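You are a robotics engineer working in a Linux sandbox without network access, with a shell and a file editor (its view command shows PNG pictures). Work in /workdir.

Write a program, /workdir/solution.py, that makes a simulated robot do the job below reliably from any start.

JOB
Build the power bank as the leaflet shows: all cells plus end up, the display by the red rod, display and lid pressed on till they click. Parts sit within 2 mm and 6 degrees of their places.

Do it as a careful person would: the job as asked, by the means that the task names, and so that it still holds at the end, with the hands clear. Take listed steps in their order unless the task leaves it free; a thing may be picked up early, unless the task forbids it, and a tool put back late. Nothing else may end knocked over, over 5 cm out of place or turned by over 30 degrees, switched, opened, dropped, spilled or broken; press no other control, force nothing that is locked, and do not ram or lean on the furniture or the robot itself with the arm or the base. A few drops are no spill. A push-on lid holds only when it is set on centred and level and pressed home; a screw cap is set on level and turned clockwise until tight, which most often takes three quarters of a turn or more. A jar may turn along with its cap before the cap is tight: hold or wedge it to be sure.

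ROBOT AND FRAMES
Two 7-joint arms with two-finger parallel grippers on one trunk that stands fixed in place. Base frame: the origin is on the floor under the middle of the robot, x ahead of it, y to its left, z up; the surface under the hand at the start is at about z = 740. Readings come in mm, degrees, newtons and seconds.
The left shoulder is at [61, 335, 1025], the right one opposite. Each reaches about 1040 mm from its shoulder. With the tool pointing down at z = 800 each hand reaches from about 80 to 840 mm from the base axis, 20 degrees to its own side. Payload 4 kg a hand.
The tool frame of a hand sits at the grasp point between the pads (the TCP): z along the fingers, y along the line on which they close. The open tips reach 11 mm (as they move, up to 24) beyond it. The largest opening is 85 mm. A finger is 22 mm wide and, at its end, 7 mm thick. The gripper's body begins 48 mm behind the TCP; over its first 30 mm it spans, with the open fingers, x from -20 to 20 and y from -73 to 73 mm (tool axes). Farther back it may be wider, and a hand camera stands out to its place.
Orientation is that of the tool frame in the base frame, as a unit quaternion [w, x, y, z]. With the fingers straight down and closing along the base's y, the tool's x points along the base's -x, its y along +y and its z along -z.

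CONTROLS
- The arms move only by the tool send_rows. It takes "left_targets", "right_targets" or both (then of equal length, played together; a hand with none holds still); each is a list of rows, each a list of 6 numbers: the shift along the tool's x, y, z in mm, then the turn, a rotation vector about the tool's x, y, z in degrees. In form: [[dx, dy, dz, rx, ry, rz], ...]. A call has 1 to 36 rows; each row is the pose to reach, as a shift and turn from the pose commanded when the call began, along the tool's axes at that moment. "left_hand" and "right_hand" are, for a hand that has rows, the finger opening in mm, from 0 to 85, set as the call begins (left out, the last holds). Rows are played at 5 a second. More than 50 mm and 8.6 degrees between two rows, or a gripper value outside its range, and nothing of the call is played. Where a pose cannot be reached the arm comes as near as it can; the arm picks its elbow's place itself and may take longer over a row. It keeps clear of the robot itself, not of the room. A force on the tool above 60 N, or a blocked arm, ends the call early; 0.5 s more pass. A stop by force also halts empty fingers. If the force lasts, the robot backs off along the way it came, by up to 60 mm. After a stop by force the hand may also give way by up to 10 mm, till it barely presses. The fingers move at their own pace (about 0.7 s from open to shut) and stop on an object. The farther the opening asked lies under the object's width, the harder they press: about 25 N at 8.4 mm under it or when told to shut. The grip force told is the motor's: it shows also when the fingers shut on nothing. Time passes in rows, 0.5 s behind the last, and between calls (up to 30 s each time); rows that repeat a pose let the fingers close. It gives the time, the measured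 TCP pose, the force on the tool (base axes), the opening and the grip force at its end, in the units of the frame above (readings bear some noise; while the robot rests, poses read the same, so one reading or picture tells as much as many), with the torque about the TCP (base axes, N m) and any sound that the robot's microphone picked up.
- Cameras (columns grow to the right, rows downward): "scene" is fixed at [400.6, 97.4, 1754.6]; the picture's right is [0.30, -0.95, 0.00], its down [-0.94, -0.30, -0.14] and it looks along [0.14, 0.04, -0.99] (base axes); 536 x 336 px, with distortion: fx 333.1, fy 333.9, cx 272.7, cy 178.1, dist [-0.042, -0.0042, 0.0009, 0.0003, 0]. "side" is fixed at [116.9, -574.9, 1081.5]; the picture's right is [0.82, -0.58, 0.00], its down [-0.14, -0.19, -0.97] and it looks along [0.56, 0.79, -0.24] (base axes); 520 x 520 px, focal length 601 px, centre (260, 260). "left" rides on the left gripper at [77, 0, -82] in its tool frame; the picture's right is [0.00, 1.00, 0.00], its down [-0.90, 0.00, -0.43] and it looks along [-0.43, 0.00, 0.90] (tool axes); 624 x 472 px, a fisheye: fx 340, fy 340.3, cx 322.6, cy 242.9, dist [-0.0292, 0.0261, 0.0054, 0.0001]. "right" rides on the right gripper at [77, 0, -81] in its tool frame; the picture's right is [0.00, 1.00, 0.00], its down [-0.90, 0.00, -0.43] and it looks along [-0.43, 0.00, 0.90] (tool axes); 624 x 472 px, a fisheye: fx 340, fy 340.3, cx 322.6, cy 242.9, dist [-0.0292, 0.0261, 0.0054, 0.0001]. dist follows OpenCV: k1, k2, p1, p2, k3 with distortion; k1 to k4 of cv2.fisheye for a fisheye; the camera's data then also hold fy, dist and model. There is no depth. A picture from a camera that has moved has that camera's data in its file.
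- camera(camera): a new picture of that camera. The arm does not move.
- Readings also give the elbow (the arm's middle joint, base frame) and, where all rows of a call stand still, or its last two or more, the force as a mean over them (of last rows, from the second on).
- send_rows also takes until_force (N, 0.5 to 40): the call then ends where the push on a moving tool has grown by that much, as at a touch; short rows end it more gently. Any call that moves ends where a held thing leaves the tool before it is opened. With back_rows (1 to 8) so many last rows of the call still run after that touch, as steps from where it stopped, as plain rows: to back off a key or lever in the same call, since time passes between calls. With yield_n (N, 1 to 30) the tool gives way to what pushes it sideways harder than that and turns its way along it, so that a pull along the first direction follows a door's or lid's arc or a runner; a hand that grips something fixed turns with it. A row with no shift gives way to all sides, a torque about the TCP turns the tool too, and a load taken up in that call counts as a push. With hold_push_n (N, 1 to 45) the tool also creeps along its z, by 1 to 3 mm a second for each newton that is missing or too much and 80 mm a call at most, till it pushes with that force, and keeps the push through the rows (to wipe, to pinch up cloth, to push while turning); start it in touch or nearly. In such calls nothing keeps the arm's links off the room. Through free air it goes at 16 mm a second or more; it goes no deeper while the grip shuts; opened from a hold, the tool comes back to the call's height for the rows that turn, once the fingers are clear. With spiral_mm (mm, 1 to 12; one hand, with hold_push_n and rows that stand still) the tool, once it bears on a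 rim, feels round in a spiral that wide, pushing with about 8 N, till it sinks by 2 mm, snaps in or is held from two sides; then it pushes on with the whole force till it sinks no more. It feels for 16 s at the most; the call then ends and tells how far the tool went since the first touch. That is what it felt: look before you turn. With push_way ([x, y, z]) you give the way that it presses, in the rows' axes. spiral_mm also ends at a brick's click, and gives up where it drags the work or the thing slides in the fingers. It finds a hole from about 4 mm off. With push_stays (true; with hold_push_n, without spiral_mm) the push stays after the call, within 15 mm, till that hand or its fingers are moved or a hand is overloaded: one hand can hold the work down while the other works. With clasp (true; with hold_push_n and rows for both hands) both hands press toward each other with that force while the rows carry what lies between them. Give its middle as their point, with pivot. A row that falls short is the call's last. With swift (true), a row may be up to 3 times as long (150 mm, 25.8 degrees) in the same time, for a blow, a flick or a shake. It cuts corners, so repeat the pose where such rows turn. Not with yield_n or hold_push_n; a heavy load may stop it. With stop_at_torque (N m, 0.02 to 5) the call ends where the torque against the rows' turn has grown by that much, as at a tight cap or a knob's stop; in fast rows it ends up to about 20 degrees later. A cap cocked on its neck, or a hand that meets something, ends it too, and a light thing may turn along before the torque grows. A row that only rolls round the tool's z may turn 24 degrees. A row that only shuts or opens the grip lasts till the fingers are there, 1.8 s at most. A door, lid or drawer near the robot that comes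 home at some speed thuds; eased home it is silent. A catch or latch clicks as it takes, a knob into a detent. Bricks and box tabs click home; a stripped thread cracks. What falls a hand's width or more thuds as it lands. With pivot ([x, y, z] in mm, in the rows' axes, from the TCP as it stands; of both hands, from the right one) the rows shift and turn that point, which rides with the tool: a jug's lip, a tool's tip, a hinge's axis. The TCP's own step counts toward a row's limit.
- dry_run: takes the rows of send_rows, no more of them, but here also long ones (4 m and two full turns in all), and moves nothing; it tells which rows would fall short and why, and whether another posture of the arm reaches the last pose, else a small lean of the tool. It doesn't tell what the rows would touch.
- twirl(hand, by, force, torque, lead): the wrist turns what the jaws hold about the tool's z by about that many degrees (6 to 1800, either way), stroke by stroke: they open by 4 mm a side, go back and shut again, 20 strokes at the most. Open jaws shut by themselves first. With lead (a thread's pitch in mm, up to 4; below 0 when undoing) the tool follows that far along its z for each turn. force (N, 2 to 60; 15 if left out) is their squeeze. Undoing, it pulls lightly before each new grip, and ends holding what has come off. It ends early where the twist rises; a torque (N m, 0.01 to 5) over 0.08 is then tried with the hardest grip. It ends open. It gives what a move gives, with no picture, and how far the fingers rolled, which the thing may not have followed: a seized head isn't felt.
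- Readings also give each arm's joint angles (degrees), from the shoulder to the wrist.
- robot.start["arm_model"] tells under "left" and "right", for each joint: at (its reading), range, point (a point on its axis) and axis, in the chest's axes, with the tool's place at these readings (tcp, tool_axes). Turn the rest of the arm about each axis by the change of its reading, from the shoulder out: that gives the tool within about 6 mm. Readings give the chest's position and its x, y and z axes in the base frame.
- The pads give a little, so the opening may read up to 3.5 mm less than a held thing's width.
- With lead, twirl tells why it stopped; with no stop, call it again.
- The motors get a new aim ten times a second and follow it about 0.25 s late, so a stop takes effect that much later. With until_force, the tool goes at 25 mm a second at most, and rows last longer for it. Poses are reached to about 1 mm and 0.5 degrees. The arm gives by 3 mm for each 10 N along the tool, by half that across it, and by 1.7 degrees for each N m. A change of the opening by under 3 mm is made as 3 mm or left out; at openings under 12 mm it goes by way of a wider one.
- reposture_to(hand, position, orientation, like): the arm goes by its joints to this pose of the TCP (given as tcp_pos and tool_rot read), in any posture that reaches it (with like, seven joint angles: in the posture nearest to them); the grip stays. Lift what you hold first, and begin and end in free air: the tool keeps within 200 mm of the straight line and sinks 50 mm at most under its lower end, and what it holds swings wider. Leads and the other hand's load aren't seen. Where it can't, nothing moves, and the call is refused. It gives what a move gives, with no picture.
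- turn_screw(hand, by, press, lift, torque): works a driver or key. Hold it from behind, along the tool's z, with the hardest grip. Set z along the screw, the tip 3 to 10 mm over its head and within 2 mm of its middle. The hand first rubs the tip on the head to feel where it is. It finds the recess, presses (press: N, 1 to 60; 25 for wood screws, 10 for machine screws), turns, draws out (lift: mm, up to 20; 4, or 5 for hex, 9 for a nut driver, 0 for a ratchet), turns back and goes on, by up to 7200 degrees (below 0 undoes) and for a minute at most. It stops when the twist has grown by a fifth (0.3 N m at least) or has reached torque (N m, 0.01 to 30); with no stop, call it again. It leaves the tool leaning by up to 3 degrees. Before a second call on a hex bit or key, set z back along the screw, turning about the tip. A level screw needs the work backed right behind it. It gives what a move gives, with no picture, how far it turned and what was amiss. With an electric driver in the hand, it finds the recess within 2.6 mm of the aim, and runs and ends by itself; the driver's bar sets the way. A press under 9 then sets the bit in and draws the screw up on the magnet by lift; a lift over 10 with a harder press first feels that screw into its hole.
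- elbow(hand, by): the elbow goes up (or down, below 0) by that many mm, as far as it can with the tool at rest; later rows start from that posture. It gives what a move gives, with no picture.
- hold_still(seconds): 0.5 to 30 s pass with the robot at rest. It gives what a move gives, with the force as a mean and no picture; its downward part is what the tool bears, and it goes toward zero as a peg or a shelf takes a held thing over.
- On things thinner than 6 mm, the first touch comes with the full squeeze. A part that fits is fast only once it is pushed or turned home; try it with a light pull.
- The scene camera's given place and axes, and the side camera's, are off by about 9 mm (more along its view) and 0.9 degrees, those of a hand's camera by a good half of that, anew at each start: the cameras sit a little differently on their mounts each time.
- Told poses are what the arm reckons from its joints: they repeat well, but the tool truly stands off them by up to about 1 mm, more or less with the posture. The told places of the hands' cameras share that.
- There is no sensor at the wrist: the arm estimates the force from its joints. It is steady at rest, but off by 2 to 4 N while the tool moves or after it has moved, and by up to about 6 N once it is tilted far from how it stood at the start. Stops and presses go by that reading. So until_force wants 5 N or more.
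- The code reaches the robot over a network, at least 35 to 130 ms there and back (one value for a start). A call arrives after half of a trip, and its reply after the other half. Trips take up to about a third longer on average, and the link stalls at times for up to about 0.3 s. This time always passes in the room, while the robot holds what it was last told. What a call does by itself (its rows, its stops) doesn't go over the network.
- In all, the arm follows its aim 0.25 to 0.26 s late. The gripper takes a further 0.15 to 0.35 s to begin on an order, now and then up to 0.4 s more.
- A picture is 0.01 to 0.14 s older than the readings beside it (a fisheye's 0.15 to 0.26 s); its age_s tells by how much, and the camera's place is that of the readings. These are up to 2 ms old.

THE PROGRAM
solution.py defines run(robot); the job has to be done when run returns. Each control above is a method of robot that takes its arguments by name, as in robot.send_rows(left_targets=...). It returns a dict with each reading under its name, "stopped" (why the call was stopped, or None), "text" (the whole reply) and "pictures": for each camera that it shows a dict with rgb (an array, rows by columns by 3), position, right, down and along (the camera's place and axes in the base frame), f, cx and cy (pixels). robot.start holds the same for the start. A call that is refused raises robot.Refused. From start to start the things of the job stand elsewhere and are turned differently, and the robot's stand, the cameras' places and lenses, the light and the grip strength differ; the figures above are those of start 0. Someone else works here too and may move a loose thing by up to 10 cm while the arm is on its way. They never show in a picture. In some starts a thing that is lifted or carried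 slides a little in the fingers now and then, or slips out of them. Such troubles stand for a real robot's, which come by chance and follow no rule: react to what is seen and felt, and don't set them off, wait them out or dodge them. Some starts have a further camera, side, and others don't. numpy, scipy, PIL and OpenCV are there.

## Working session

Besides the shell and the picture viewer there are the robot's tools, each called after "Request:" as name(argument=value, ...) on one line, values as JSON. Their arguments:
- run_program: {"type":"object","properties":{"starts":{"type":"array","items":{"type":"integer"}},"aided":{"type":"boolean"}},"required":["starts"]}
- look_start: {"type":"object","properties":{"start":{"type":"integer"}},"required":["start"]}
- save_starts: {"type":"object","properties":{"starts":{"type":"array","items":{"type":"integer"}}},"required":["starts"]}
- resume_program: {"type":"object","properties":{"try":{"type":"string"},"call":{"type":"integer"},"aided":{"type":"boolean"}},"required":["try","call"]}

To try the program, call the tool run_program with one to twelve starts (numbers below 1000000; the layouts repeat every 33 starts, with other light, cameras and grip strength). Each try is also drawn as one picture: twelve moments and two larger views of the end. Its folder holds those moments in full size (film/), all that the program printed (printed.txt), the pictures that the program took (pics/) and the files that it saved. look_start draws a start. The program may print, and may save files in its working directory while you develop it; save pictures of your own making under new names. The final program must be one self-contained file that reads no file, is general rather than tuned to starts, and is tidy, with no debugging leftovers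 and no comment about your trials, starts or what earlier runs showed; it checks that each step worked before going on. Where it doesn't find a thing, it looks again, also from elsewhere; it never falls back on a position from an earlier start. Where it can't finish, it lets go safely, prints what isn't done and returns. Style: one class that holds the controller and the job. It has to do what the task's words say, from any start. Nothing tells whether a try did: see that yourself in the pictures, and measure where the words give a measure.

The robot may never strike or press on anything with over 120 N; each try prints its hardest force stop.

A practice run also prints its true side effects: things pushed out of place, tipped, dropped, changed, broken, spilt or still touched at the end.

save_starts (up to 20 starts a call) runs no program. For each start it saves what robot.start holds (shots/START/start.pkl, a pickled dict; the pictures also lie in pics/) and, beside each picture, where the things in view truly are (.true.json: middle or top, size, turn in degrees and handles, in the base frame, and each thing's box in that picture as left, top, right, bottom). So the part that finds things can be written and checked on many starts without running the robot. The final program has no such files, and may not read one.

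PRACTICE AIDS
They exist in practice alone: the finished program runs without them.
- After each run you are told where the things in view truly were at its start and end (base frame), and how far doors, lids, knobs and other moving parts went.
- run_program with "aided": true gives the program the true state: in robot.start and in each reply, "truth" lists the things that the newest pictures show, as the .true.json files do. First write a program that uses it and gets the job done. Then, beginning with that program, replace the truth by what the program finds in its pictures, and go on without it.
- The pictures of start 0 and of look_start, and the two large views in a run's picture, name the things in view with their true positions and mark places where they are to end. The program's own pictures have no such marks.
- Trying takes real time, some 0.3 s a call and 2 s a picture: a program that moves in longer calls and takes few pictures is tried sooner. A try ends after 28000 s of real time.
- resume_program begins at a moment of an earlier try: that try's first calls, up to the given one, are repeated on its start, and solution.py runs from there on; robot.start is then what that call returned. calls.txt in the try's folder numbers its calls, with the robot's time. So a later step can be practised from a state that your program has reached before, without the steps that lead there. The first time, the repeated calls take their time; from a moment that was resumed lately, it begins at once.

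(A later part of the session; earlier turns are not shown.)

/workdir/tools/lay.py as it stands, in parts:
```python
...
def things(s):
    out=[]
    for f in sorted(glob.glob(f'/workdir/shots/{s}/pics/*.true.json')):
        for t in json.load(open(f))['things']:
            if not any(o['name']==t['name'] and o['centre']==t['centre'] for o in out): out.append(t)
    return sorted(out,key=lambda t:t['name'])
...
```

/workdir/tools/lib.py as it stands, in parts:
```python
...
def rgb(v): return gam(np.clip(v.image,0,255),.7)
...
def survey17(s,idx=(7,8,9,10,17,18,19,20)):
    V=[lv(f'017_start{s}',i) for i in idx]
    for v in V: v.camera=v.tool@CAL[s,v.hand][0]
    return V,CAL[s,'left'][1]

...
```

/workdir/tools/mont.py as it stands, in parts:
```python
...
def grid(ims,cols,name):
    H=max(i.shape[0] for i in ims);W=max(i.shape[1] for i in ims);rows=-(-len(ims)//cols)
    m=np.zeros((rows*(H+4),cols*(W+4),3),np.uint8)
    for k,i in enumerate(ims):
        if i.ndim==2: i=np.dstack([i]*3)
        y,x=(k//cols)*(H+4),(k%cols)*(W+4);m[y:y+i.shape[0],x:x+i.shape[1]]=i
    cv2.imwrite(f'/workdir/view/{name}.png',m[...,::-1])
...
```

```bash
cd /workdir; cat src/p4_job.py; cat src/dev_base.py; cat tools/mk.sh; cat tools/lib.py; cat tools/pl.py; cat tools/lg.sh
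```

```text
    # ------------------------------------------------------------ planning

    def obstacles(self, *without):
        parts = [part for part in self.loose + self.built if not any(part is other for other in without)]
        return [body for part in parts for body in bodies(part)] + FIXTURES

    def taking(self, part, hand, hold, things):
        """The plan to take a part with a hand in one way, or None if that can't be done."""
        tool = part.pose @ hold.twin @ hold.approach
        if tool[2, 2] > -0.55 or not all(self.reaches(hand, shift(z=z) @ tool) for z in (0, 15)):
            return None
        shapes = [hand_boxes(opening) for opening in (hold.opening, hold.grip.width)]
        gap = min(clearance(tool, boxes, things) for boxes in shapes)
        if gap < 1 or min(clearance(tool, boxes, GROUND_SOLIDS) for boxes in shapes) < 0.3:
            return None
        cost = hold.cost + max(0, 8 - gap) ** 2 / 6 + 0.5 * (hand != self.hand)
        return SimpleNamespace(part=part, hand=hand, hold=hold, cost=cost, gap=gap)

    def placing(self, kind, hand, hold, pose, lift, drop, things):
        """The pose, or its twin, to which a hand can bring a part that it holds in one way, or None.

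        The part must be upright from lift above the pose on, and is let go at drop above it.
        """
        for goal in (pose,) if kind.directed else (pose, pose @ frame(yaw=180)):
            if all(self.reaches(hand, shift(z=z) @ goal @ hold.tool) for z in (0, lift)):
                tool, boxes = shift(z=drop) @ goal @ hold.tool, hand_boxes(hold.grip.width + 9)
                if min(clearance(tool, boxes, packed) for packed in (things, GROUND_SOLIDS)) > 0.2:
                    return goal
        return None

    def plan_direct(self, part, step, *without):
        """The best plan to take a part straight to its seat, or None."""
        things, best, goals = solids(self.obstacles(part, *without)), None, {}
        lift = max(step.entry + 10, 80) - step.pose[2, 3]
        for hold, hand in itertools.product(holds(part.kind, True), self.arms):
            if best and hold.cost >= best.cost:
                break
            if (hand, hold.name) not in goals:
                goals[hand, hold.name] = self.placing(part.kind, hand, hold, step.pose, lift, step.drop, things)
            plan = goals[hand, hold.name] is not None and self.taking(part, hand, hold, things)
            if plan and (best is None or plan.cost < best.cost):
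                best, plan.goal, plan.step = plan, goals[hand, hold.name], step
        return best

    def free_spots(self, part):
        """Poses in which a part can be set down on the mat, the most open ones first."""
        things, box = solids(self.obstacles(part) + RISERS), box_of(part.kind.body)
        spots = [frame((x, y, MAT), yaw) for y in (100, -72, 65, 135, 30, -30) for x in (0, -90, 90, -180, -260)
                 for yaw in ((0, 45, 90, 135) if not part.kind.directed else range(0, 360, 45))]
        gaps = [min(clearance(spot, box[None], things), 60) for spot in spots]
        return [spot for gap, spot in sorted(zip(gaps, spots), key=lambda pair: -pair[0] // 15)
                if gap > 15 and (ground_height(apply(spot, 1.2 * box)) == MAT).all()]

    def plan_detour(self, part, *without):
        """The best plan to set a part down where it can be taken anew for its step, or None."""
        things, plans = solids(self.obstacles(part, *without)), []
        step = next(step for step in STEPS[len(self.built):] if step.kind is part.kind)
        takings = (self.taking(part, hand, hold, things)
                   for hold, hand in itertools.product(holds(part.kind, False), self.arms))
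        takings = sorted(itertools.islice(filter(None, takings), 40), key=lambda plan: plan.cost)
        for spot in self.free_spots(part)[:40] if takings else ():
            for plan in takings:
                drop = max(0, 0.8 - plan.hold.grip.tip)
                goal = self.placing(part.kind, plan.hand, plan.hold, spot, 15, drop, things)
                if goal is not None:
                    onward = self.plan_direct(SimpleNamespace(kind=part.kind, pose=goal), step, part)
                    if onward:
                        plans.append(SimpleNamespace(**{**vars(plan), "cost": plan.cost + onward.cost + 7},
                                                     goal=goal, drop=drop, step=None))
                    break
            if len(plans) == 6:
                break
        return cheapest(plans)

    def choose(self, step):
        """The next thing to do for a step: fit its part, move that part, or move one that is in the way."""
        parts = [part for part in self.loose if part.kind is step.kind]
        plans = [self.plan_direct(part, step) for part in parts]
        if not any(plan and plan.cost < 8 for plan in plans):
            plans += [self.plan_detour(part) for part in parts]
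        if not any(plan and plan.cost < 14 for plan in plans):
            for part, other in itertools.product(parts, self.loose):
                if other is not part and norm(other.pose[:2, 3] - part.pose[:2, 3]) < 170:
                    freed = self.plan_direct(part, step, other) or self.plan_detour(part, other)
                    aside = freed and freed.cost < 12 and self.plan_detour(other)
                    if aside:
                        aside.cost += freed.cost
                        plans.append(aside)
        return cheapest(plans)


import pickle, time
np.set_printoptions(precision=2, suppress=True, linewidth=200)
NAMES = {'green spring board': 'spring board', 'tall grey cell holder': 'grey holder', 'purple cell': 'cell', 'white cell holder': 'white holder',
         'blue control board': 'control board', 'charge display': 'display', 'orange button': 'button', 'aluminium sleeve': 'sleeve', 'black port lid': 'lid', 'black end cap': 'cap'}
LOG = open('log.txt', 'w')
def log(*a): print(*a, file=LOG, flush=True)
def show(p): return np.r_[p[:3, 3], Rotation.from_matrix(p[:3, :3]).as_euler('ZYX', degrees=True)]
cd /workdir/src; cat p1_base.py p1b_search.py p2_parts.py p3_ctl.py dev_base.py "$@" > ../solution.py; python3 -c "import ast;ast.parse(open('/workdir/solution.py').read())"; date
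import sys,pickle,glob,os,time;sys.path.insert(0,'/workdir/tools')
src=''.join(open(f).read() for f in sorted(glob.glob('/workdir/src/p[0-9]*.py'),key=lambda f:f.replace('_',' ')))
exec(src)
np.set_printoptions(precision=2,suppress=True,linewidth=200)
from mont import grid,gam
def show(p): return np.r_[p[:3, 3], Rotation.from_matrix(p[:3, :3]).as_euler('ZYX', degrees=True)]
def lv(run,n):
    run=run.rstrip('/');d=f'/workdir/runs/{run}';d=d if os.path.isdir(d) else sorted(glob.glob(d+'*'))[0]
    v=SimpleNamespace(**pickle.load(open(f'{d}/v{n:02d}.pkl','rb')));v.image=v.image.astype(np.float32)
    if not hasattr(v,'hand_boxes'): v.hand_boxes=hand_boxes(v.opening)[1:]+[[-1.2],[1.2]]
    return v
def rgb(v): return gam(np.clip(v.image,0,255),.7)
def crop(v,X,r,size=400,fits=()):
    c=project(v,apply(inv(v.camera),X));s=size/(2*r)
    A=np.array([[s,0,size/2-s*c[0]],[0,s,size/2-s*c[1]]])
    im=cv2.warpAffine(rgb(v),A,(size,size),flags=cv2.INTER_CUBIC)
    for f in fits:
        for m in f.matches:
            if m.view is v:
                for u,o,g in zip(m.pixels,m.offsets,m.contrast):
                    q=A@np.r_[u,1];cv2.circle(im,(int(round(q[0])),int(round(q[1]))),1,(0,255,0) if abs(o)<.7 and g>8 else (255,0,0),0)
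    return im
CAL=pickle.load(open('/workdir/tools/cal17.pkl','rb'))
def survey17(s,idx=(7,8,9,10,17,18,19,20)):
    V=[lv(f'017_start{s}',i) for i in idx]
    for v in V: v.camera=v.tool@CAL[s,v.hand][0]
    return V,CAL[s,'left'][1]

from lay import things
NAMES = {'green spring board': 'spring board', 'tall grey cell holder': 'grey holder', 'purple cell': 'cell', 'white cell holder': 'white holder',
         'blue control board': 'control board', 'charge display': 'display', 'orange button': 'button', 'aluminium sleeve': 'sleeve', 'black port lid': 'lid'}
from lib import *
KIND={s.kind.name:s.kind for s in STEPS}
def world(s):
    st=pickle.load(open(f'/workdir/shots/{s}/start.pkl','rb'))
    B=PowerBankBuilder(SimpleNamespace(start=st));T=things(s)
    c=[t for t in T if t['name']=='black end cap'][0]['centre'];J=frame((*c[:2],756.5),-90)
    for h in B.arms: B.rebase(h,J)
    for t in T:
        if t['name'] in NAMES:
            k=KIND[NAMES[t['name']]];rest=k.rests[1 if t['tilt']>60 else 0];h=(13.3 if k is CONTROL_BOARD else k.body.high)
            G=[g for g in settled(inv(J)@frame(t['centre'],t['yaw']),rest.foot)]
            g=min(G,key=lambda g:abs(lean(g)-(t['tilt'] if rest.upright else 0))+abs(apply(J@g@rest.pose,(0,0,h/2))[2]-t['centre'][2]))
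            B.loose.append(SimpleNamespace(kind=k,rest=rest,pose=g@rest.pose,spot=g,t=t))
            if rest.upright and abs(lean(g)-t['tilt'])>2.5: print('  settle',s,k.name,t['tilt'],[round(lean(g),1) for g in G])
    return B
def d(p):
    n,o,t,y=p.hold.name;r=p.hold.roll
    return ('' if p.step else '*')+p.hand[0]+"'"*n+(f"t{t}" if t else '')+(f"o{o}" if o else '')+(f"r{r}" if r else '')+(f"g{p.gap:.0f}" if p.gap<4 else '')
if __name__=='__main__':
  for s in map(int,sys.argv[1:]):
    B=world(s);out=[];t0=time.time()
    for step in STEPS:
        txt=''
        for k in range(4):
            q=B.choose(step)
            if not q: txt+='NONE:'+step.kind.name;p=[p for p in B.loose if p.kind is step.kind][0];break
            p=q.part;B.hand=q.hand;txt+=('' if p.kind is step.kind else p.kind.name)+d(q)
            if q.step: break
            p.pose=q.goal;p.rest=p.kind.rests[0];txt+='>'
        out.append(txt);B.loose=[o for o in B.loose if o is not p];B.built.append(step)
    print(s,' '.join(out[:2]),'|',' '.join(out[2:8]),'|',' '.join(out[8:]),f'{time.time()-t0:.0f}s',flush=True)
cat /workdir/runs/$1*/log.txt | sed 's/stopped in row.*got/STOP/' | awk '/  mv/{if($0~/STOP|stopped/)print; else {split($0,a," F "); F=a[2]}; next} /press z/{print $0, F; next}1' | cut -c1-${2:-300} | grep -v "  view"
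```

```bash
cd /workdir; cat src/dev_m1.py; cat src/dev_s.py; ls runs | tail -30; cat tools/lay.py tools/mont.py
```

```text
M0 = dict(left=[5.8, -5.12, 5.66, .33, .58, -.17], right=[2., 2.71, -3.53, -1., .13, .21])
HOLD = {'spring board': (0, -3, 22), 'grey holder': (0, 6, 24), 'cell': (0, 45, 18.2), 'white holder': (0, 2, 24), 'control board': (-33, 3.5, 7.4),
        'display': (0, 1.5, 16), 'button': (0, 3, 12), 'sleeve': (0, 63, 29.2), 'lid': (0, 4, 29)}
class Dev(PowerBankBuilder):
    n = 0
    def look(s, h):
        v = super().look(h); pickle.dump(vars(v), open(f'v{s.n:02d}.pkl', 'wb')); log('  view', s.n); s.n += 1; return v
    def move(s, h, *g, **k):
        g = [s.within_reach(h, p) for p in g]; ok = super().move(h, *g, **k); r = s.reading
        log('  mv', h, show(s.measured(h))[:3], 'err', to_row(inv(g[-1] if g else s.aim[h]) @ s.measured(h)), r['stopped'], 'F', r[h + '_wrist_force'], r[h + '_torque'], 'o', r[h + '_opening'], r[h + '_grip_force'], {k: v for k, v in r.items() if 'sound' in k or 'heard' in k} or '')
        if r['stopped'] is None and g and norm(s.measured(h)[:3, 3] - g[-1][:3, 3]) > 14 and 'until_force' not in k: raise RuntimeError('short')
        if r.get('heard'): log('  HEARD', r['heard'])
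        return ok
    def up(s, h, z): p = s.aim[h].copy(); p[2, 3] = z; return p
    def pick(s, kind, pose, h, flip=0, tilt=0):
        x, z, w = HOLD[kind]; g = pointing((x, 0, z), flip, tilt) @ shift(z=-tip_length(w))
        hov = shift(z=70) @ pose @ g
        s.move(h, s.up(h, 950), shift(z=950 - hov[2, 3]) @ hov, hov, grip=85)
        f = fit([s.look(h)], SHAPES[kind], pose, (3, 3, .5, .2, .2, 2)); log(kind, 'seen', show(f.pose), f.score)
        p = f.pose @ g
        s.move(h, shift(z=25) @ p, grip=w + 14); s.move(h, p, step=12)
        s.move(h, grip=0, rest=2)
        s.move(h, shift(z=20) @ p, step=10); s.move(h, s.up(h, 960))
        return inv(g)
    def inhand(s, v, kind, held):
        f = fit([v], SHAPES[kind], v.tool @ held, (2, 2, 2, 2, 3, 1), reaches=(8, 6, 4, 3, 2, 2)); new = inv(v.tool) @ f.pose
        log(kind, 'in hand', to_row(inv(held) @ new), f.score); return new
    def over(s, kind, h, held, z, side=30, x=0):
        s.move(h, shift(z=960 - 757) @ s.jig @ shift(x=x) @ inv(held), s.jig @ shift(x, side, z) @ inv(held))
        v = s.look(h); held = s.inhand(v, kind, held)
        b = [(v.tool @ held, box_of(SHAPES[kind].prisms[0]) + [[-1], [1]])]
        f = fit([v], JIG, s.jig, (2, 2, .5, .1, .1, .5), blockers=b); log('jig', show(f.pose), f.score)
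        return held, f.pose
    def thread(s, kind, h, held, seat, off=(0, 0)):
        held, jig = s.over(kind, h, held, 92)
        at = lambda z: jig @ shift(*off, z) @ inv(held)
        s.move(h, at(87)); s.move(h, at(80), step=1.5, until_force=6)
        s.inhand(s.look(h), kind, held)
        s.move(h, at(seat), step=1, until_force=6)
        log('part z', (inv(jig) @ s.measured(h) @ held)[2, 3])
        s.inhand(s.look(h), kind, held)
        s.move(h, grip=HOLD[kind][2] + 12, rest=2); s.move(h, s.up(h, 930))
        s.move(h, grip=85); v = s.look(h)
        f = fit([v], SHAPES[kind], jig @ shift(z=seat), (1, 1, 4, 1, 1, 1), reaches=(8, 6, 4, 3, 2, 2)); log(kind, 'placed', to_row(inv(jig) @ f.pose), f.score); s.blue = f.pose
    def cell(s, xy, x, h='left', off=(0, 0)):
        held = s.pick('cell', frame((*xy, 746), 180), h)
        held = held @ frame(yaw=180)
        s.move(h, shift(z=940 - 757 - 65) @ s.jig @ shift(x=x) @ inv(held), s.jig @ shift(x, 25, 80) @ inv(held))
        v = s.look(h)
        f = fit([v], SHAPES['cell'], v.tool @ held, (1.5, .5, 1, .5, 2, .01), reaches=(8, 6, 4, 3, 2, 2)); new = inv(v.tool) @ f.pose
        log('cell in hand', to_row(inv(held) @ new), f.score); held = new
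        b = [(v.tool @ held, box_of(SHAPES['cell'].prisms[0]) + [[-1], [1]])]
        f = fit([v], SHAPES['grey holder'], s.jig @ shift(z=5.9), (1, 1, .3, .1, .1, .5), blockers=b); log('grey', to_row(inv(s.jig) @ f.pose), f.score)
        at = lambda z: f.pose @ shift(x + off[0], off[1], z) @ inv(held)
        s.move(h, at(75), at(22)); s.move(h, at(12), step=1.5, until_force=6); log('z', (inv(f.pose) @ s.measured(h) @ held)[:3, 3])
        s.move(h, at(0), step=1.5, until_force=6); log('z', (inv(f.pose) @ s.measured(h) @ held)[:3, 3])
        s.move(h, grip=30, rest=2); s.move(h, s.up(h, 930))
    def put(s, kind, h, held, x, z, y=0):
        s.move(h, shift(z=960 - 757) @ s.jig @ shift(x=x) @ inv(held), s.jig @ shift(x, 30, 105) @ inv(held))
        v = s.look(h); held = s.inhand(v, kind, held)
        f = fit([v], SHAPES['control board'], s.blue, (1, 1, .5, .3, .3, .5)); log('blue', to_row(inv(s.jig) @ f.pose), f.score)
        at = lambda z: f.pose @ shift(x, y, z) @ inv(held)
        s.move(h, at(25), at(12)); s.move(h, at(z), step=1, until_force=5); log('z', (inv(f.pose) @ s.measured(h) @ held)[:3, 3])
        s.inhand(s.look(h), kind, held)
        s.move(h, grip=HOLD[kind][2] + 10, rest=2); s.move(h, s.up(h, 900))
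        v = s.look(h); g = fit([v], SHAPES[kind], f.pose @ shift(x, y, 5), (1, 1, 3, 1, 1, 1)); log(kind, 'placed', to_row(inv(f.pose) @ g.pose), g.score)
        return f.pose
    def press(s, h, pose, yaw, force, z=25):
        at = lambda z: pose @ pointing((0, 0, z), yaw) @ shift(z=-tip_length(0))
        s.move(h, at(z), grip=0, rest=3); s.move(h, at(4))
        for F in force:
            s.move(h, shift(z=-34) @ s.aim[h], step=1, rest=0, until_force=F)
            log('   push', F, (inv(pose) @ s.measured(h) @ shift(z=tip_length(0)))[:3, 3], s.reading[h + '_wrist_force'], s.reading.get('heard'))
        s.move(h, at(30))
    def truth(s):
        for t in s.robot.camera(camera='left')['truth']:
            if abs(t['centre'][0] - 570) < 30 and t['centre'][2] > 780 and t['name'] != 'purple cell': log('   T', t['name'], t['centre'], t['size'], t['yaw'], t['tilt'])
def setup(robot):
    robot.start.setdefault('arm_model', {h: dict(point=[0, [60, 335 * k, 0]]) for h, k in (('left', 1), ('right', -1))})
    d = Dev(robot); d.jig = frame((570, 130, 757), -90)
    for h in M0: d.mount[h] = MOUNT @ from_row(M0[h])
    return d
PARK = dict(left=pointing((350, 420, 1000), 180), right=pointing((350, -380, 1000), 180))
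class Dev(PowerBankBuilder):
    n = 0
    def look(s, h):
        v = super().look(h); d = dict(vars(v)); d['image'] = v.image.astype(np.float16); pickle.dump(d, open(f'v{s.n:02d}.pkl', 'wb')); s.n += 1; return v
    def move(s, h, *g, **k):
        ok = super().move(h, *g, **k); r = s.reading
        log('  mv', h, show(s.measured(h))[:3], 'err', to_row(inv(g[-1] if g else s.aim[h]) @ s.measured(h)), r['stopped'], r[h + '_joint angles'], ok)
        return ok
    def jig_in(s, *a):
        t = time.process_time(); f = super().jig_in(*a); log('jig_in', f and (show(f.site), round(f.score, 2)), round(time.process_time() - t, 1)); return f
def run(robot):
    d = Dev(robot)
    j = d.find_jig(); log('first', d.n)
    d.jig = jl = d.calibrate('left', j); log('JL', show(jl), to_row(inv(MOUNT) @ d.mount['left']))
    n0 = d.n; d.survey('left')
    jr = d.calibrate('right', jl); log('JR', show(jr), to_row(inv(MOUNT) @ d.mount['right']))
    n1 = d.n; d.survey('right')
    pickle.dump(dict(jl=jl, jr=jr, mount=d.mount, survey=list(range(n0, n0 + 4)) + list(range(n1, n1 + 4))), open('meta.pkl', 'wb'))
004_start0
005_start0
006_start0
007_start0
007_start1
007_start7
008_start0
009_start0
010_start0
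011_start0
012_start0
013_start0
014_start0
015_start0
016_start1
016_start8
017_start1
017_start10
017_start13
017_start2
017_start22
017_start26
017_start29
017_start3
017_start32
017_start7
017_start8
017_start9
import json,glob,sys,pickle
def things(s):
    out=[]
    for f in sorted(glob.glob(f'/workdir/shots/{s}/pics/*.true.json')):
        for t in json.load(open(f))['things']:
            if not any(o['name']==t['name'] and o['centre']==t['centre'] for o in out): out.append(t)
    return sorted(out,key=lambda t:t['name'])
if __name__=='__main__':
  for s in sys.argv[1:]:
    st=pickle.load(open(f'/workdir/shots/{s}/start.pkl','rb'))
    print('==',s,list(st['pictures']),st['left_tcp_pos'],st['right_tcp_pos'],st['chest position'])
    for t in things(s): print('  ',t['name'],t['centre'],t['size'],t['yaw'],t['tilt'],t['foot_top_z'],{k:v for k,v in t.items() if k not in('name','centre','size','yaw','tilt','foot_top_z','box')} or '')
import sys,pickle;sys.path.insert(0,'/workdir/tools')
from cam import *
def load(d,n): return pickle.load(open(f'/workdir/runs/{d}/{n}.pkl','rb'))
def persp(p,target,halfw,halfh,scale,up=None):
    """virtual pinhole view centred on target; scale px/mm at the target"""
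    o=np.array(p['position']);z=np.array(target,float)-o;D=np.linalg.norm(z);z/=D
    r=-np.array(p['right']);r-=z*(r@z);r/=np.linalg.norm(r);dn=np.cross(z,r)
    u,v=np.meshgrid(np.arange(-halfw*scale,halfw*scale)/scale,np.arange(-halfh*scale,halfh*scale)/scale)
    X=np.array(target)+u[...,None]*r+v[...,None]*dn
    uv=project(p,X).astype(np.float32)
    return cv2.remap(p['rgb'],uv[...,0],uv[...,1],cv2.INTER_CUBIC)
def ortho(p,c,yaw,halfw,halfh,scale):
    """top view on plane z=c[2]; picture right = direction yaw"""
    a=np.radians(yaw);r=np.array([np.cos(a),np.sin(a),0]);dn=np.array([np.sin(a),-np.cos(a),0])
    u,v=np.meshgrid(np.arange(-halfw*scale,halfw*scale)/scale,np.arange(-halfh*scale,halfh*scale)/scale)
    X=np.array(c,float)+u[...,None]*r+v[...,None]*dn
    uv=project(p,X).astype(np.float32)
    return cv2.remap(p['rgb'],uv[...,0],uv[...,1],cv2.INTER_CUBIC)
def grid(ims,cols,name):
    H=max(i.shape[0] for i in ims);W=max(i.shape[1] for i in ims);rows=-(-len(ims)//cols)
    m=np.zeros((rows*(H+4),cols*(W+4),3),np.uint8)
    for k,i in enumerate(ims):
        if i.ndim==2: i=np.dstack([i]*3)
        y,x=(k//cols)*(H+4),(k%cols)*(W+4);m[y:y+i.shape[0],x:x+i.shape[1]]=i
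    cv2.imwrite(f'/workdir/view/{name}.png',m[...,::-1])
def gam(im,g=0.6): return (255*(im/255.)**g).astype(np.uint8)
```

View /workdir/start0/pics/000_scene.png

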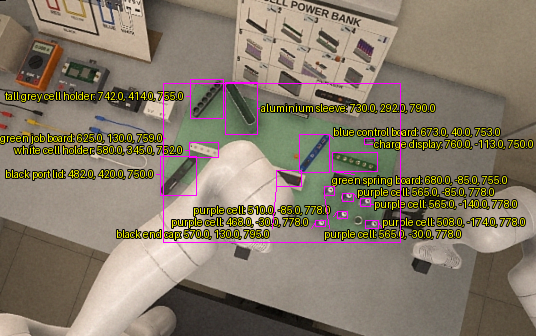

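```bash
cd /workdir/tools; cat > t.py <<'E'
from lib import *
V,J=survey17(8)
grid([cv2.resize(rgb(v),None,fx=.75,fy=.75,interpolation=cv2.INTER_AREA) for v in V[:8]],4,'a')
E
python3 t.py; python3 lay.py 8 | cut -c1-200; ls ../runs/015_start0 ../runs/017_start8 | head -80 | tr '\n' ' '
```

```text
== 8 ['scene', 'right', 'left', 'side'] [444.6, 118.0, 1085.8] [460.6, -289.6, 1069.9] [-0.1, 0.2, 1024.7]
   aluminium sleeve [408.0, 410.0, 754.0] [146.0, 29.0, 88.0] 92.0 90 [740.0, 769.0] 
   black end cap [570.0, 130.0, 795.0] [146.0, 29.0, 92.0] -90.0 0 [749.0, 841.0] 
   black port lid [517.0, 345.0, 750.0] [146.0, 29.0, 9.0] -90.0 0 [746.0, 755.0] 
   blue control board [789.0, -191.0, 752.0] [140.0, 22.0, 13.0] 156.0 5 [740.0, 765.0] 
   charge display [733.0, -115.0, 750.0] [30.0, 16.0, 8.0] -90.0 0 [746.0, 754.0] 
   green job board [625.0, 130.0, 759.0] [680.0, 320.0, 38.0] -90.0 0 [740.0, 778.0] 
   green spring board [680.0, -85.0, 755.0] [140.0, 22.0, 5.0] -90.0 0 [753.0, 758.0] 
   orange button [630.0, 82.0, 751.0] [15.0, 15.0, 11.0] -175.0 0 [746.0, 757.0] 
   purple cell [527.0, 15.0, 778.0] [18.0, 18.0, 65.0] 160.0 0 [746.0, 811.0] 
   purple cell [510.0, -85.0, 778.0] [18.0, 18.0, 65.0] -90.0 0 [746.0, 811.0] 
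   purple cell [546.0, -208.0, 778.0] [18.0, 18.0, 65.0] -8.0 0 [746.0, 811.0] 
   purple cell [565.0, -30.0, 778.0] [18.0, 18.0, 65.0] -90.0 0 [746.0, 811.0] 
   purple cell [565.0, -85.0, 778.0] [18.0, 18.0, 65.0] -90.0 0 [746.0, 811.0] 
   purple cell [565.0, -140.0, 778.0] [18.0, 18.0, 65.0] -90.0 0 [746.0, 811.0] 
   tall grey cell holder [600.0, 421.0, 755.0] [141.0, 24.0, 18.0] 118.0 0 [746.0, 764.0] 
   white cell holder [729.0, 411.0, 752.0] [141.0, 24.0, 12.0] -52.0 0 [746.0, 758.0] 
../runs/015_start0: calls.txt film film.png log.txt pics printed.txt solution.py v00.pkl v01.pkl v02.pkl v03.pkl  ../runs/017_start8: calls.txt film film.png log.txt meta.pkl pics printed.txt solution.py v00.pkl v01.pkl v02.pkl v03.pkl v04.pkl v05.pkl v06.pkl v07.pkl v08.pkl v09.pkl v10.pkl v11.pkl v12.pkl v13.pkl v14.pkl v15.pkl v16.pkl v17.pkl v18.pkl v19.pkl v20.pkl 
```

View /workdir/view/a.png

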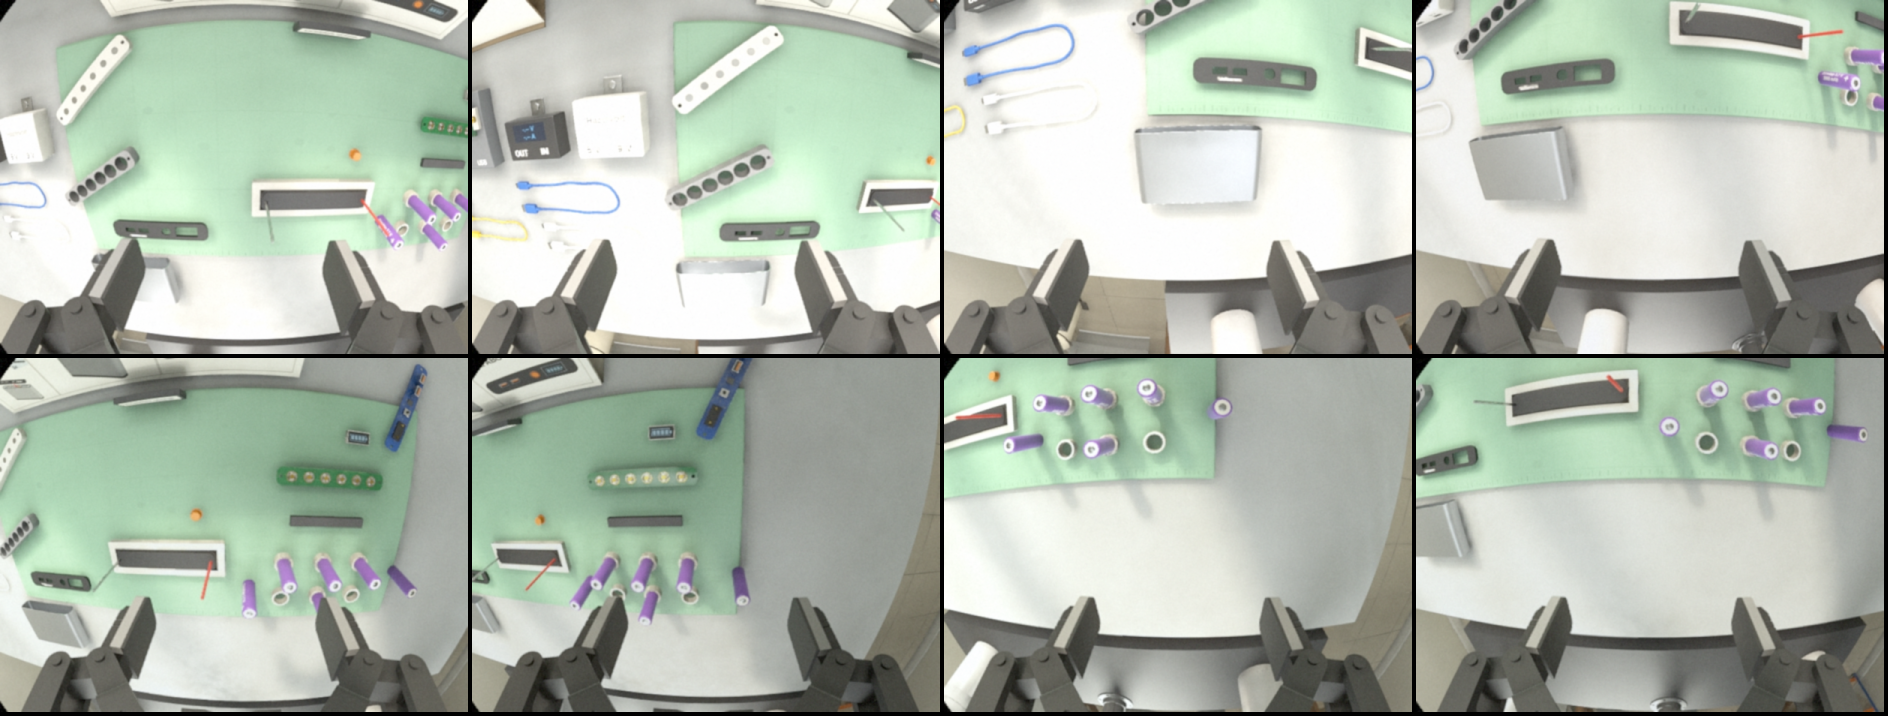

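```bash
cd /workdir; df -h . | tail -1; du -sh runs; ls runs/017_start8/pics | head -8; ls runs/017_start8/pics | wc -l; head -c 900 runs/017_start8/calls.txt; echo; for r in 013 014 015; do echo == $r; bash tools/lg.sh $r 170 | tail -32; done
```

```text
/dev/vda        252G  2.9G   79G   4% /
1.3G	runs
000_left.json
000_left.png
000_right.json
000_right.png
000_scene.json
000_scene.png
000_side.json
000_side.png
50
1 4.6 s send_rows
2 5.8 s send_rows
3 10.5 s send_rows
4 11.9 s send_rows
5 13.0 s hold_still
6 13.1 s camera
7 15.3 s send_rows
8 16.4 s hold_still
9 16.5 s camera
10 18.9 s send_rows
11 20.0 s hold_still
12 20.1 s camera
13 22.2 s send_rows
14 23.3 s hold_still
15 23.4 s camera
16 26.6 s send_rows
17 27.7 s hold_still
18 27.8 s camera
19 30.5 s send_rows
20 31.6 s hold_still
21 31.7 s camera
22 33.6 s send_rows
23 34.7 s hold_still
24 34.8 s camera
25 40.1 s send_rows
26 41.2 s hold_still
27 41.3 s camera
28 43.3 s send_rows
29 44.4 s hold_still
30 44.5 s camera
31 46.5 s send_rows
32 47.6 s hold_still
33 47.7 s camera
34 49.6 s send_rows
35 50.7 s hold_still
36 50.8 s camera
37 52.5 s send_rows
38 56.1 s send_rows
39 57.2 s hold_still
40 57.3 s camera
41 59.8 s send_rows
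42 60.9 s hold_still
43 61.0 s camera
44 63.0 s send_rows
45 64.2 s hold_still
46 64.2 s camera
47 67.5 s send_rows
== 013
lid in hand [ 0.14  0.09 -0.3   0.62 -1.73  0.  ] 0.7210254637755568
lid [ 0.08  0.26 84.12  0.01 -0.35  0.39] 0.6719552099298945
   T white cell holder [571.0, 129.0, 827.0] [141.0, 24.0, 12.0] -90.0 0
   T blue control board [570.0, 129.0, 839.0] [140.0, 22.0, 13.0] -90.0 0
   T orange button [570.0, 117.0, 844.0] [15.0, 15.0, 11.0] 78.0 0
   T aluminium sleeve [571.0, 130.0, 801.0] [146.0, 29.0, 88.0] -90.0 0
   T charge display [570.0, 87.0, 843.0] [30.0, 16.0, 8.0] -90.0 0
   T black port lid [571.0, 128.0, 847.0] [146.0, 29.0, 9.0] -90.0 2
   T black end cap [570.0, 130.0, 795.0] [146.0, 29.0, 92.0] -90.0 0
  mv left [571.5 133.7 875.4] err [  0.15  -0.54 -12.89  -0.1   -0.1   -0.18] STOP F [1.1, 2.2, -0.1] [-0.12, 0.23, 0.05] o 0.0 14.6 
   press z 2.793615689590144 [1.2, 2.0, 2.0] [-0.21, 0.11, 0.1] o 0.0 15.1 
   press z 2.694009966537994 [0.8, 2.5, 3.6] [-0.25, 0.13, 0.1] o 0.0 15.1 
   press z 2.5958517282602607 [0.7, 2.7, 5.0] [-0.25, 0.2, 0.11] o 0.0 15.2 
   press z 2.494938791051176 [0.9, 1.3, 6.1] [-0.17, 0.09, 0.11] o 0.0 15.6 
   press z 2.395842088101439 [-0.3, 0.7, 7.5] [-0.1, 0.05, 0.08] o 0.0 15.7 
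   press z 2.395842088101439 [0.0, 1.2, 9.0] [-0.11, 0.04, 0.08] o 0.0 15.3 
   press z 2.2972925488483398 [-0.1, 1.4, 10.5] [-0.12, 0.04, 0.07] o 0.0 14.8 
   press z 2.198097043777736 [-0.5, 1.6, 12.1] [-0.14, 0.05, 0.08] o 0.0 15.3 
   press z 2.1995445285522663 [-0.9, 1.8, 13.6] [-0.14, 0.07, 0.08] o 0.0 15.4 
   press z 2.199935829527746 [-0.9, 1.9, 13.6] [-0.15, 0.06, 0.07] o 0.0 15.2 
   press z 2.200444849630159 [-1.4, 2.1, 15.2] [-0.15, 0.07, 0.08] o 0.0 15.5 
   press z 2.102128836762251 [-1.8, 2.4, 16.8] [-0.16, 0.09, 0.09] o 0.0 15.5 
   press z 2.1018860533497055 [-1.4, 2.8, 18.2] [-0.17, 0.06, 0.06] o 0.0 15.1 
   press z 2.002884321103501 [-1.5, 3.0, 19.7] [-0.19, 0.07, 0.07] o 0.0 15.1 
lid [ 0.23  0.04 84.1   0.01 -0.24  0.07] 0.6272315673658394
   T white cell holder [571.0, 129.0, 827.0] [141.0, 24.0, 12.0] -90.0 0
   T blue control board [570.0, 129.0, 839.0] [140.0, 22.0, 13.0] -90.0 0
   T orange button [570.0, 117.0, 844.0] [15.0, 15.0, 11.0] 78.0 0
   T aluminium sleeve [571.0, 129.0, 801.0] [146.0, 29.0, 88.0] -90.0 0
   T charge display [570.0, 87.0, 843.0] [30.0, 16.0, 8.0] -90.0 0
   T black port lid [570.0, 128.0, 847.0] [146.0, 29.0, 9.0] -90.0 2
   T black end cap [570.0, 130.0, 795.0] [146.0, 29.0, 92.0] -90.0 0
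== 014
  mv right [571.8  87.7 871.2] err [  0.48   0.64 -11.31   0.08  -0.24  -0.02] STOP F [-2.1, -0.2, 0.8] [-0.07, -0.44, -0.1] o 0.0 15.2 
   push 10 [-0.78  0.81  0.41] [-2.0, -0.7, 9.7] ['left_mean force', 'right_mean force'] ['clock: 354.1', 'left_tcp_pos: [351.0, 420.6, 999.1]']
   push 16 [-1.05  1.48 -0.78] [-3.1, -2.1, 14.9] ['left_mean force', 'right_mean force', 'heard'] ['clock: 356.7', 'left_tcp_pos: [350.9, 420.6, 999.2]']
   push 22 [-1.41  2.35 -0.98] [-5.3, -2.9, 21.3] ['left_mean force', 'right_mean force'] ['clock: 359.3', 'left_tcp_pos: [350.7, 420.5, 999.3]']
   push 28 [-1.41  2.52 -1.18] [-5.6, -4.8, 27.1] ['left_mean force', 'right_mean force'] ['clock: 361.9', 'left_tcp_pos: [350.6, 420.7, 999.4]']
   push 34 [-1.68  2.99 -1.28] [-6.9, -6.2, 34.1] ['left_mean force', 'right_mean force'] ['clock: 364.4', 'left_tcp_pos: [350.5, 420.6, 999.5]']
   push 40 [-3.25  4.36 -1.48] [-7.7, -6.2, 39.7] ['left_mean force', 'right_mean force'] ['clock: 367.0', 'left_tcp_pos: [350.4, 420.6, 999.6]']
== 015
  mv left [570.9 190.8 872.9] err [ -0.4   -0.39 -33.7    0.24   0.24  -0.  ] STOP F [-0.2, 0.9, 1.4] [0.01, -0.05, 0.1] o 0.0 14.9 
   push 20 [ 0.22  1.18 -1.74] [-0.2, 0.9, 1.4] None
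  mv left [571.4 191.  872.8] err [ -0.15  -0.74 -33.9   -0.08   0.08  -0.  ] STOP F [1.0, 0.1, 2.0] [0.11, 0.17, 0.03] o 0.0 15.6 
   push 26 [ 0.05  1.65 -1.84] [1.0, 0.1, 2.0] None
  mv left [573.5 191.3 873. ] err [ -0.21  -2.29 -34.19   0.73  -0.08   0.  ] STOP F [-0.1, 0.3, 3.6] [-0.06, 0.15, 0.07] o 0.0 15.5 
   push 32 [-0.28  4.05 -1.63] [-0.1, 0.3, 3.6] None
lid [-1.08  0.94 84.49 -0.11 -0.02 -0.14] 0.7396599409424829
   T white cell holder [571.0, 129.0, 827.0] [141.0, 24.0, 12.0] -90.0 0
   T blue control board [571.0, 129.0, 839.0] [140.0, 22.0, 13.0] -90.0 0
   T orange button [571.0, 117.0, 844.0] [15.0, 15.0, 11.0] 78.0 0
   T aluminium sleeve [570.0, 130.0, 801.0] [146.0, 29.0, 88.0] -90.0 0
   T charge display [571.0, 87.0, 842.0] [30.0, 16.0, 8.0] -90.0 0
   T black port lid [571.0, 129.0, 845.0] [146.0, 29.0, 9.0] -90.0 0
   T black end cap [570.0, 130.0, 795.0] [146.0, 29.0, 92.0] -90.0 0
  mv left [570.9  63.1 873.2] err [  0.04  -0.7  -28.64  -0.     0.13   0.01] STOP F [0.4, 0.6, 1.0] [-0.03, 0.26, -0.02] o 0.0 15.1 
   push 6 [-0.05  0.78 -1.44] [0.4, 0.6, 1.0] None
  mv left [571.   63.  873.1] err [  0.2   -0.1  -33.9    0.32   0.    -0.08] STOP F [-0.7, 0.7, 2.8] [-0.12, 0.06, 0.06] o 0.0 14.9 
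   push 14 [ 0.05  1.02 -1.54] [-0.7, 0.7, 2.8] None
  mv left [571.4  62.9 873.1] err [  0.2   -0.59 -34.     0.08  -0.08   0.  ] STOP F [-0.7, 0.3, 3.5] [0.07, 0.09, 0.06] o 0.0 15.2 
   push 20 [ 0.12  1.46 -1.54] [-0.7, 0.3, 3.5] None
  mv left [573.   62.7 873. ] err [  0.25  -1.84 -33.89   0.32   0.16  -0.24] STOP F [-1.4, 1.3, 2.8] [0.05, 0.14, 0.11] o 0.0 14.7 
   push 26 [ 0.39  3.19 -1.63] [-1.4, 1.3, 2.8] None
  mv left [578.9  62.  873.2] err [  0.89  -6.33 -34.12   1.38  -0.08  -0.08] STOP F [0.9, 1.1, 1.9] [0.01, -0.05, 0.11] o 0.0 20.1 
   push 32 [ 1.06  9.67 -1.42] [0.9, 1.1, 1.9] None
lid [-1.35  0.86 83.73 -0.1   0.63 -0.12] 0.6987713989816792
   T white cell holder [571.0, 129.0, 827.0] [141.0, 24.0, 12.0] -90.0 0
   T blue control board [571.0, 129.0, 839.0] [140.0, 22.0, 13.0] -90.0 0
   T orange button [571.0, 117.0, 844.0] [15.0, 15.0, 11.0] 78.0 0
   T aluminium sleeve [570.0, 130.0, 801.0] [146.0, 29.0, 88.0] -90.0 0
   T charge display [570.0, 87.0, 842.0] [30.0, 16.0, 8.0] -90.0 0
   T black port lid [570.0, 129.0, 845.0] [146.0, 29.0, 9.0] -90.0 0
   T black end cap [570.0, 130.0, 795.0] [146.0, 29.0, 92.0] -90.0 0
```

```bash
cd /workdir/tools; python3 - <<'E'
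from lay import things
for s in range(33):
    o=[(t['name'].split()[-1],t['centre'],t['yaw'],t['tilt']) for t in things(s) if t['tilt']>20]
    if o: print(s,o)
E
```

```text
1 [('cell', [532.0, -243.0, 749.0], 1.0, 90)]
2 [('cell', [419.0, -6.0, 749.0], 88.0, 90)]
4 [('cell', [430.0, 61.0, 749.0], 92.0, 90)]
8 [('sleeve', [408.0, 410.0, 754.0], 92.0, 90)]
29 [('cell', [472.0, 112.0, 749.0], 84.0, 90)]
32 [('button', [718.0, -121.0, 746.0], 4.0, 96), ('cell', [416.0, 104.0, 749.0], 89.0, 90)]
```

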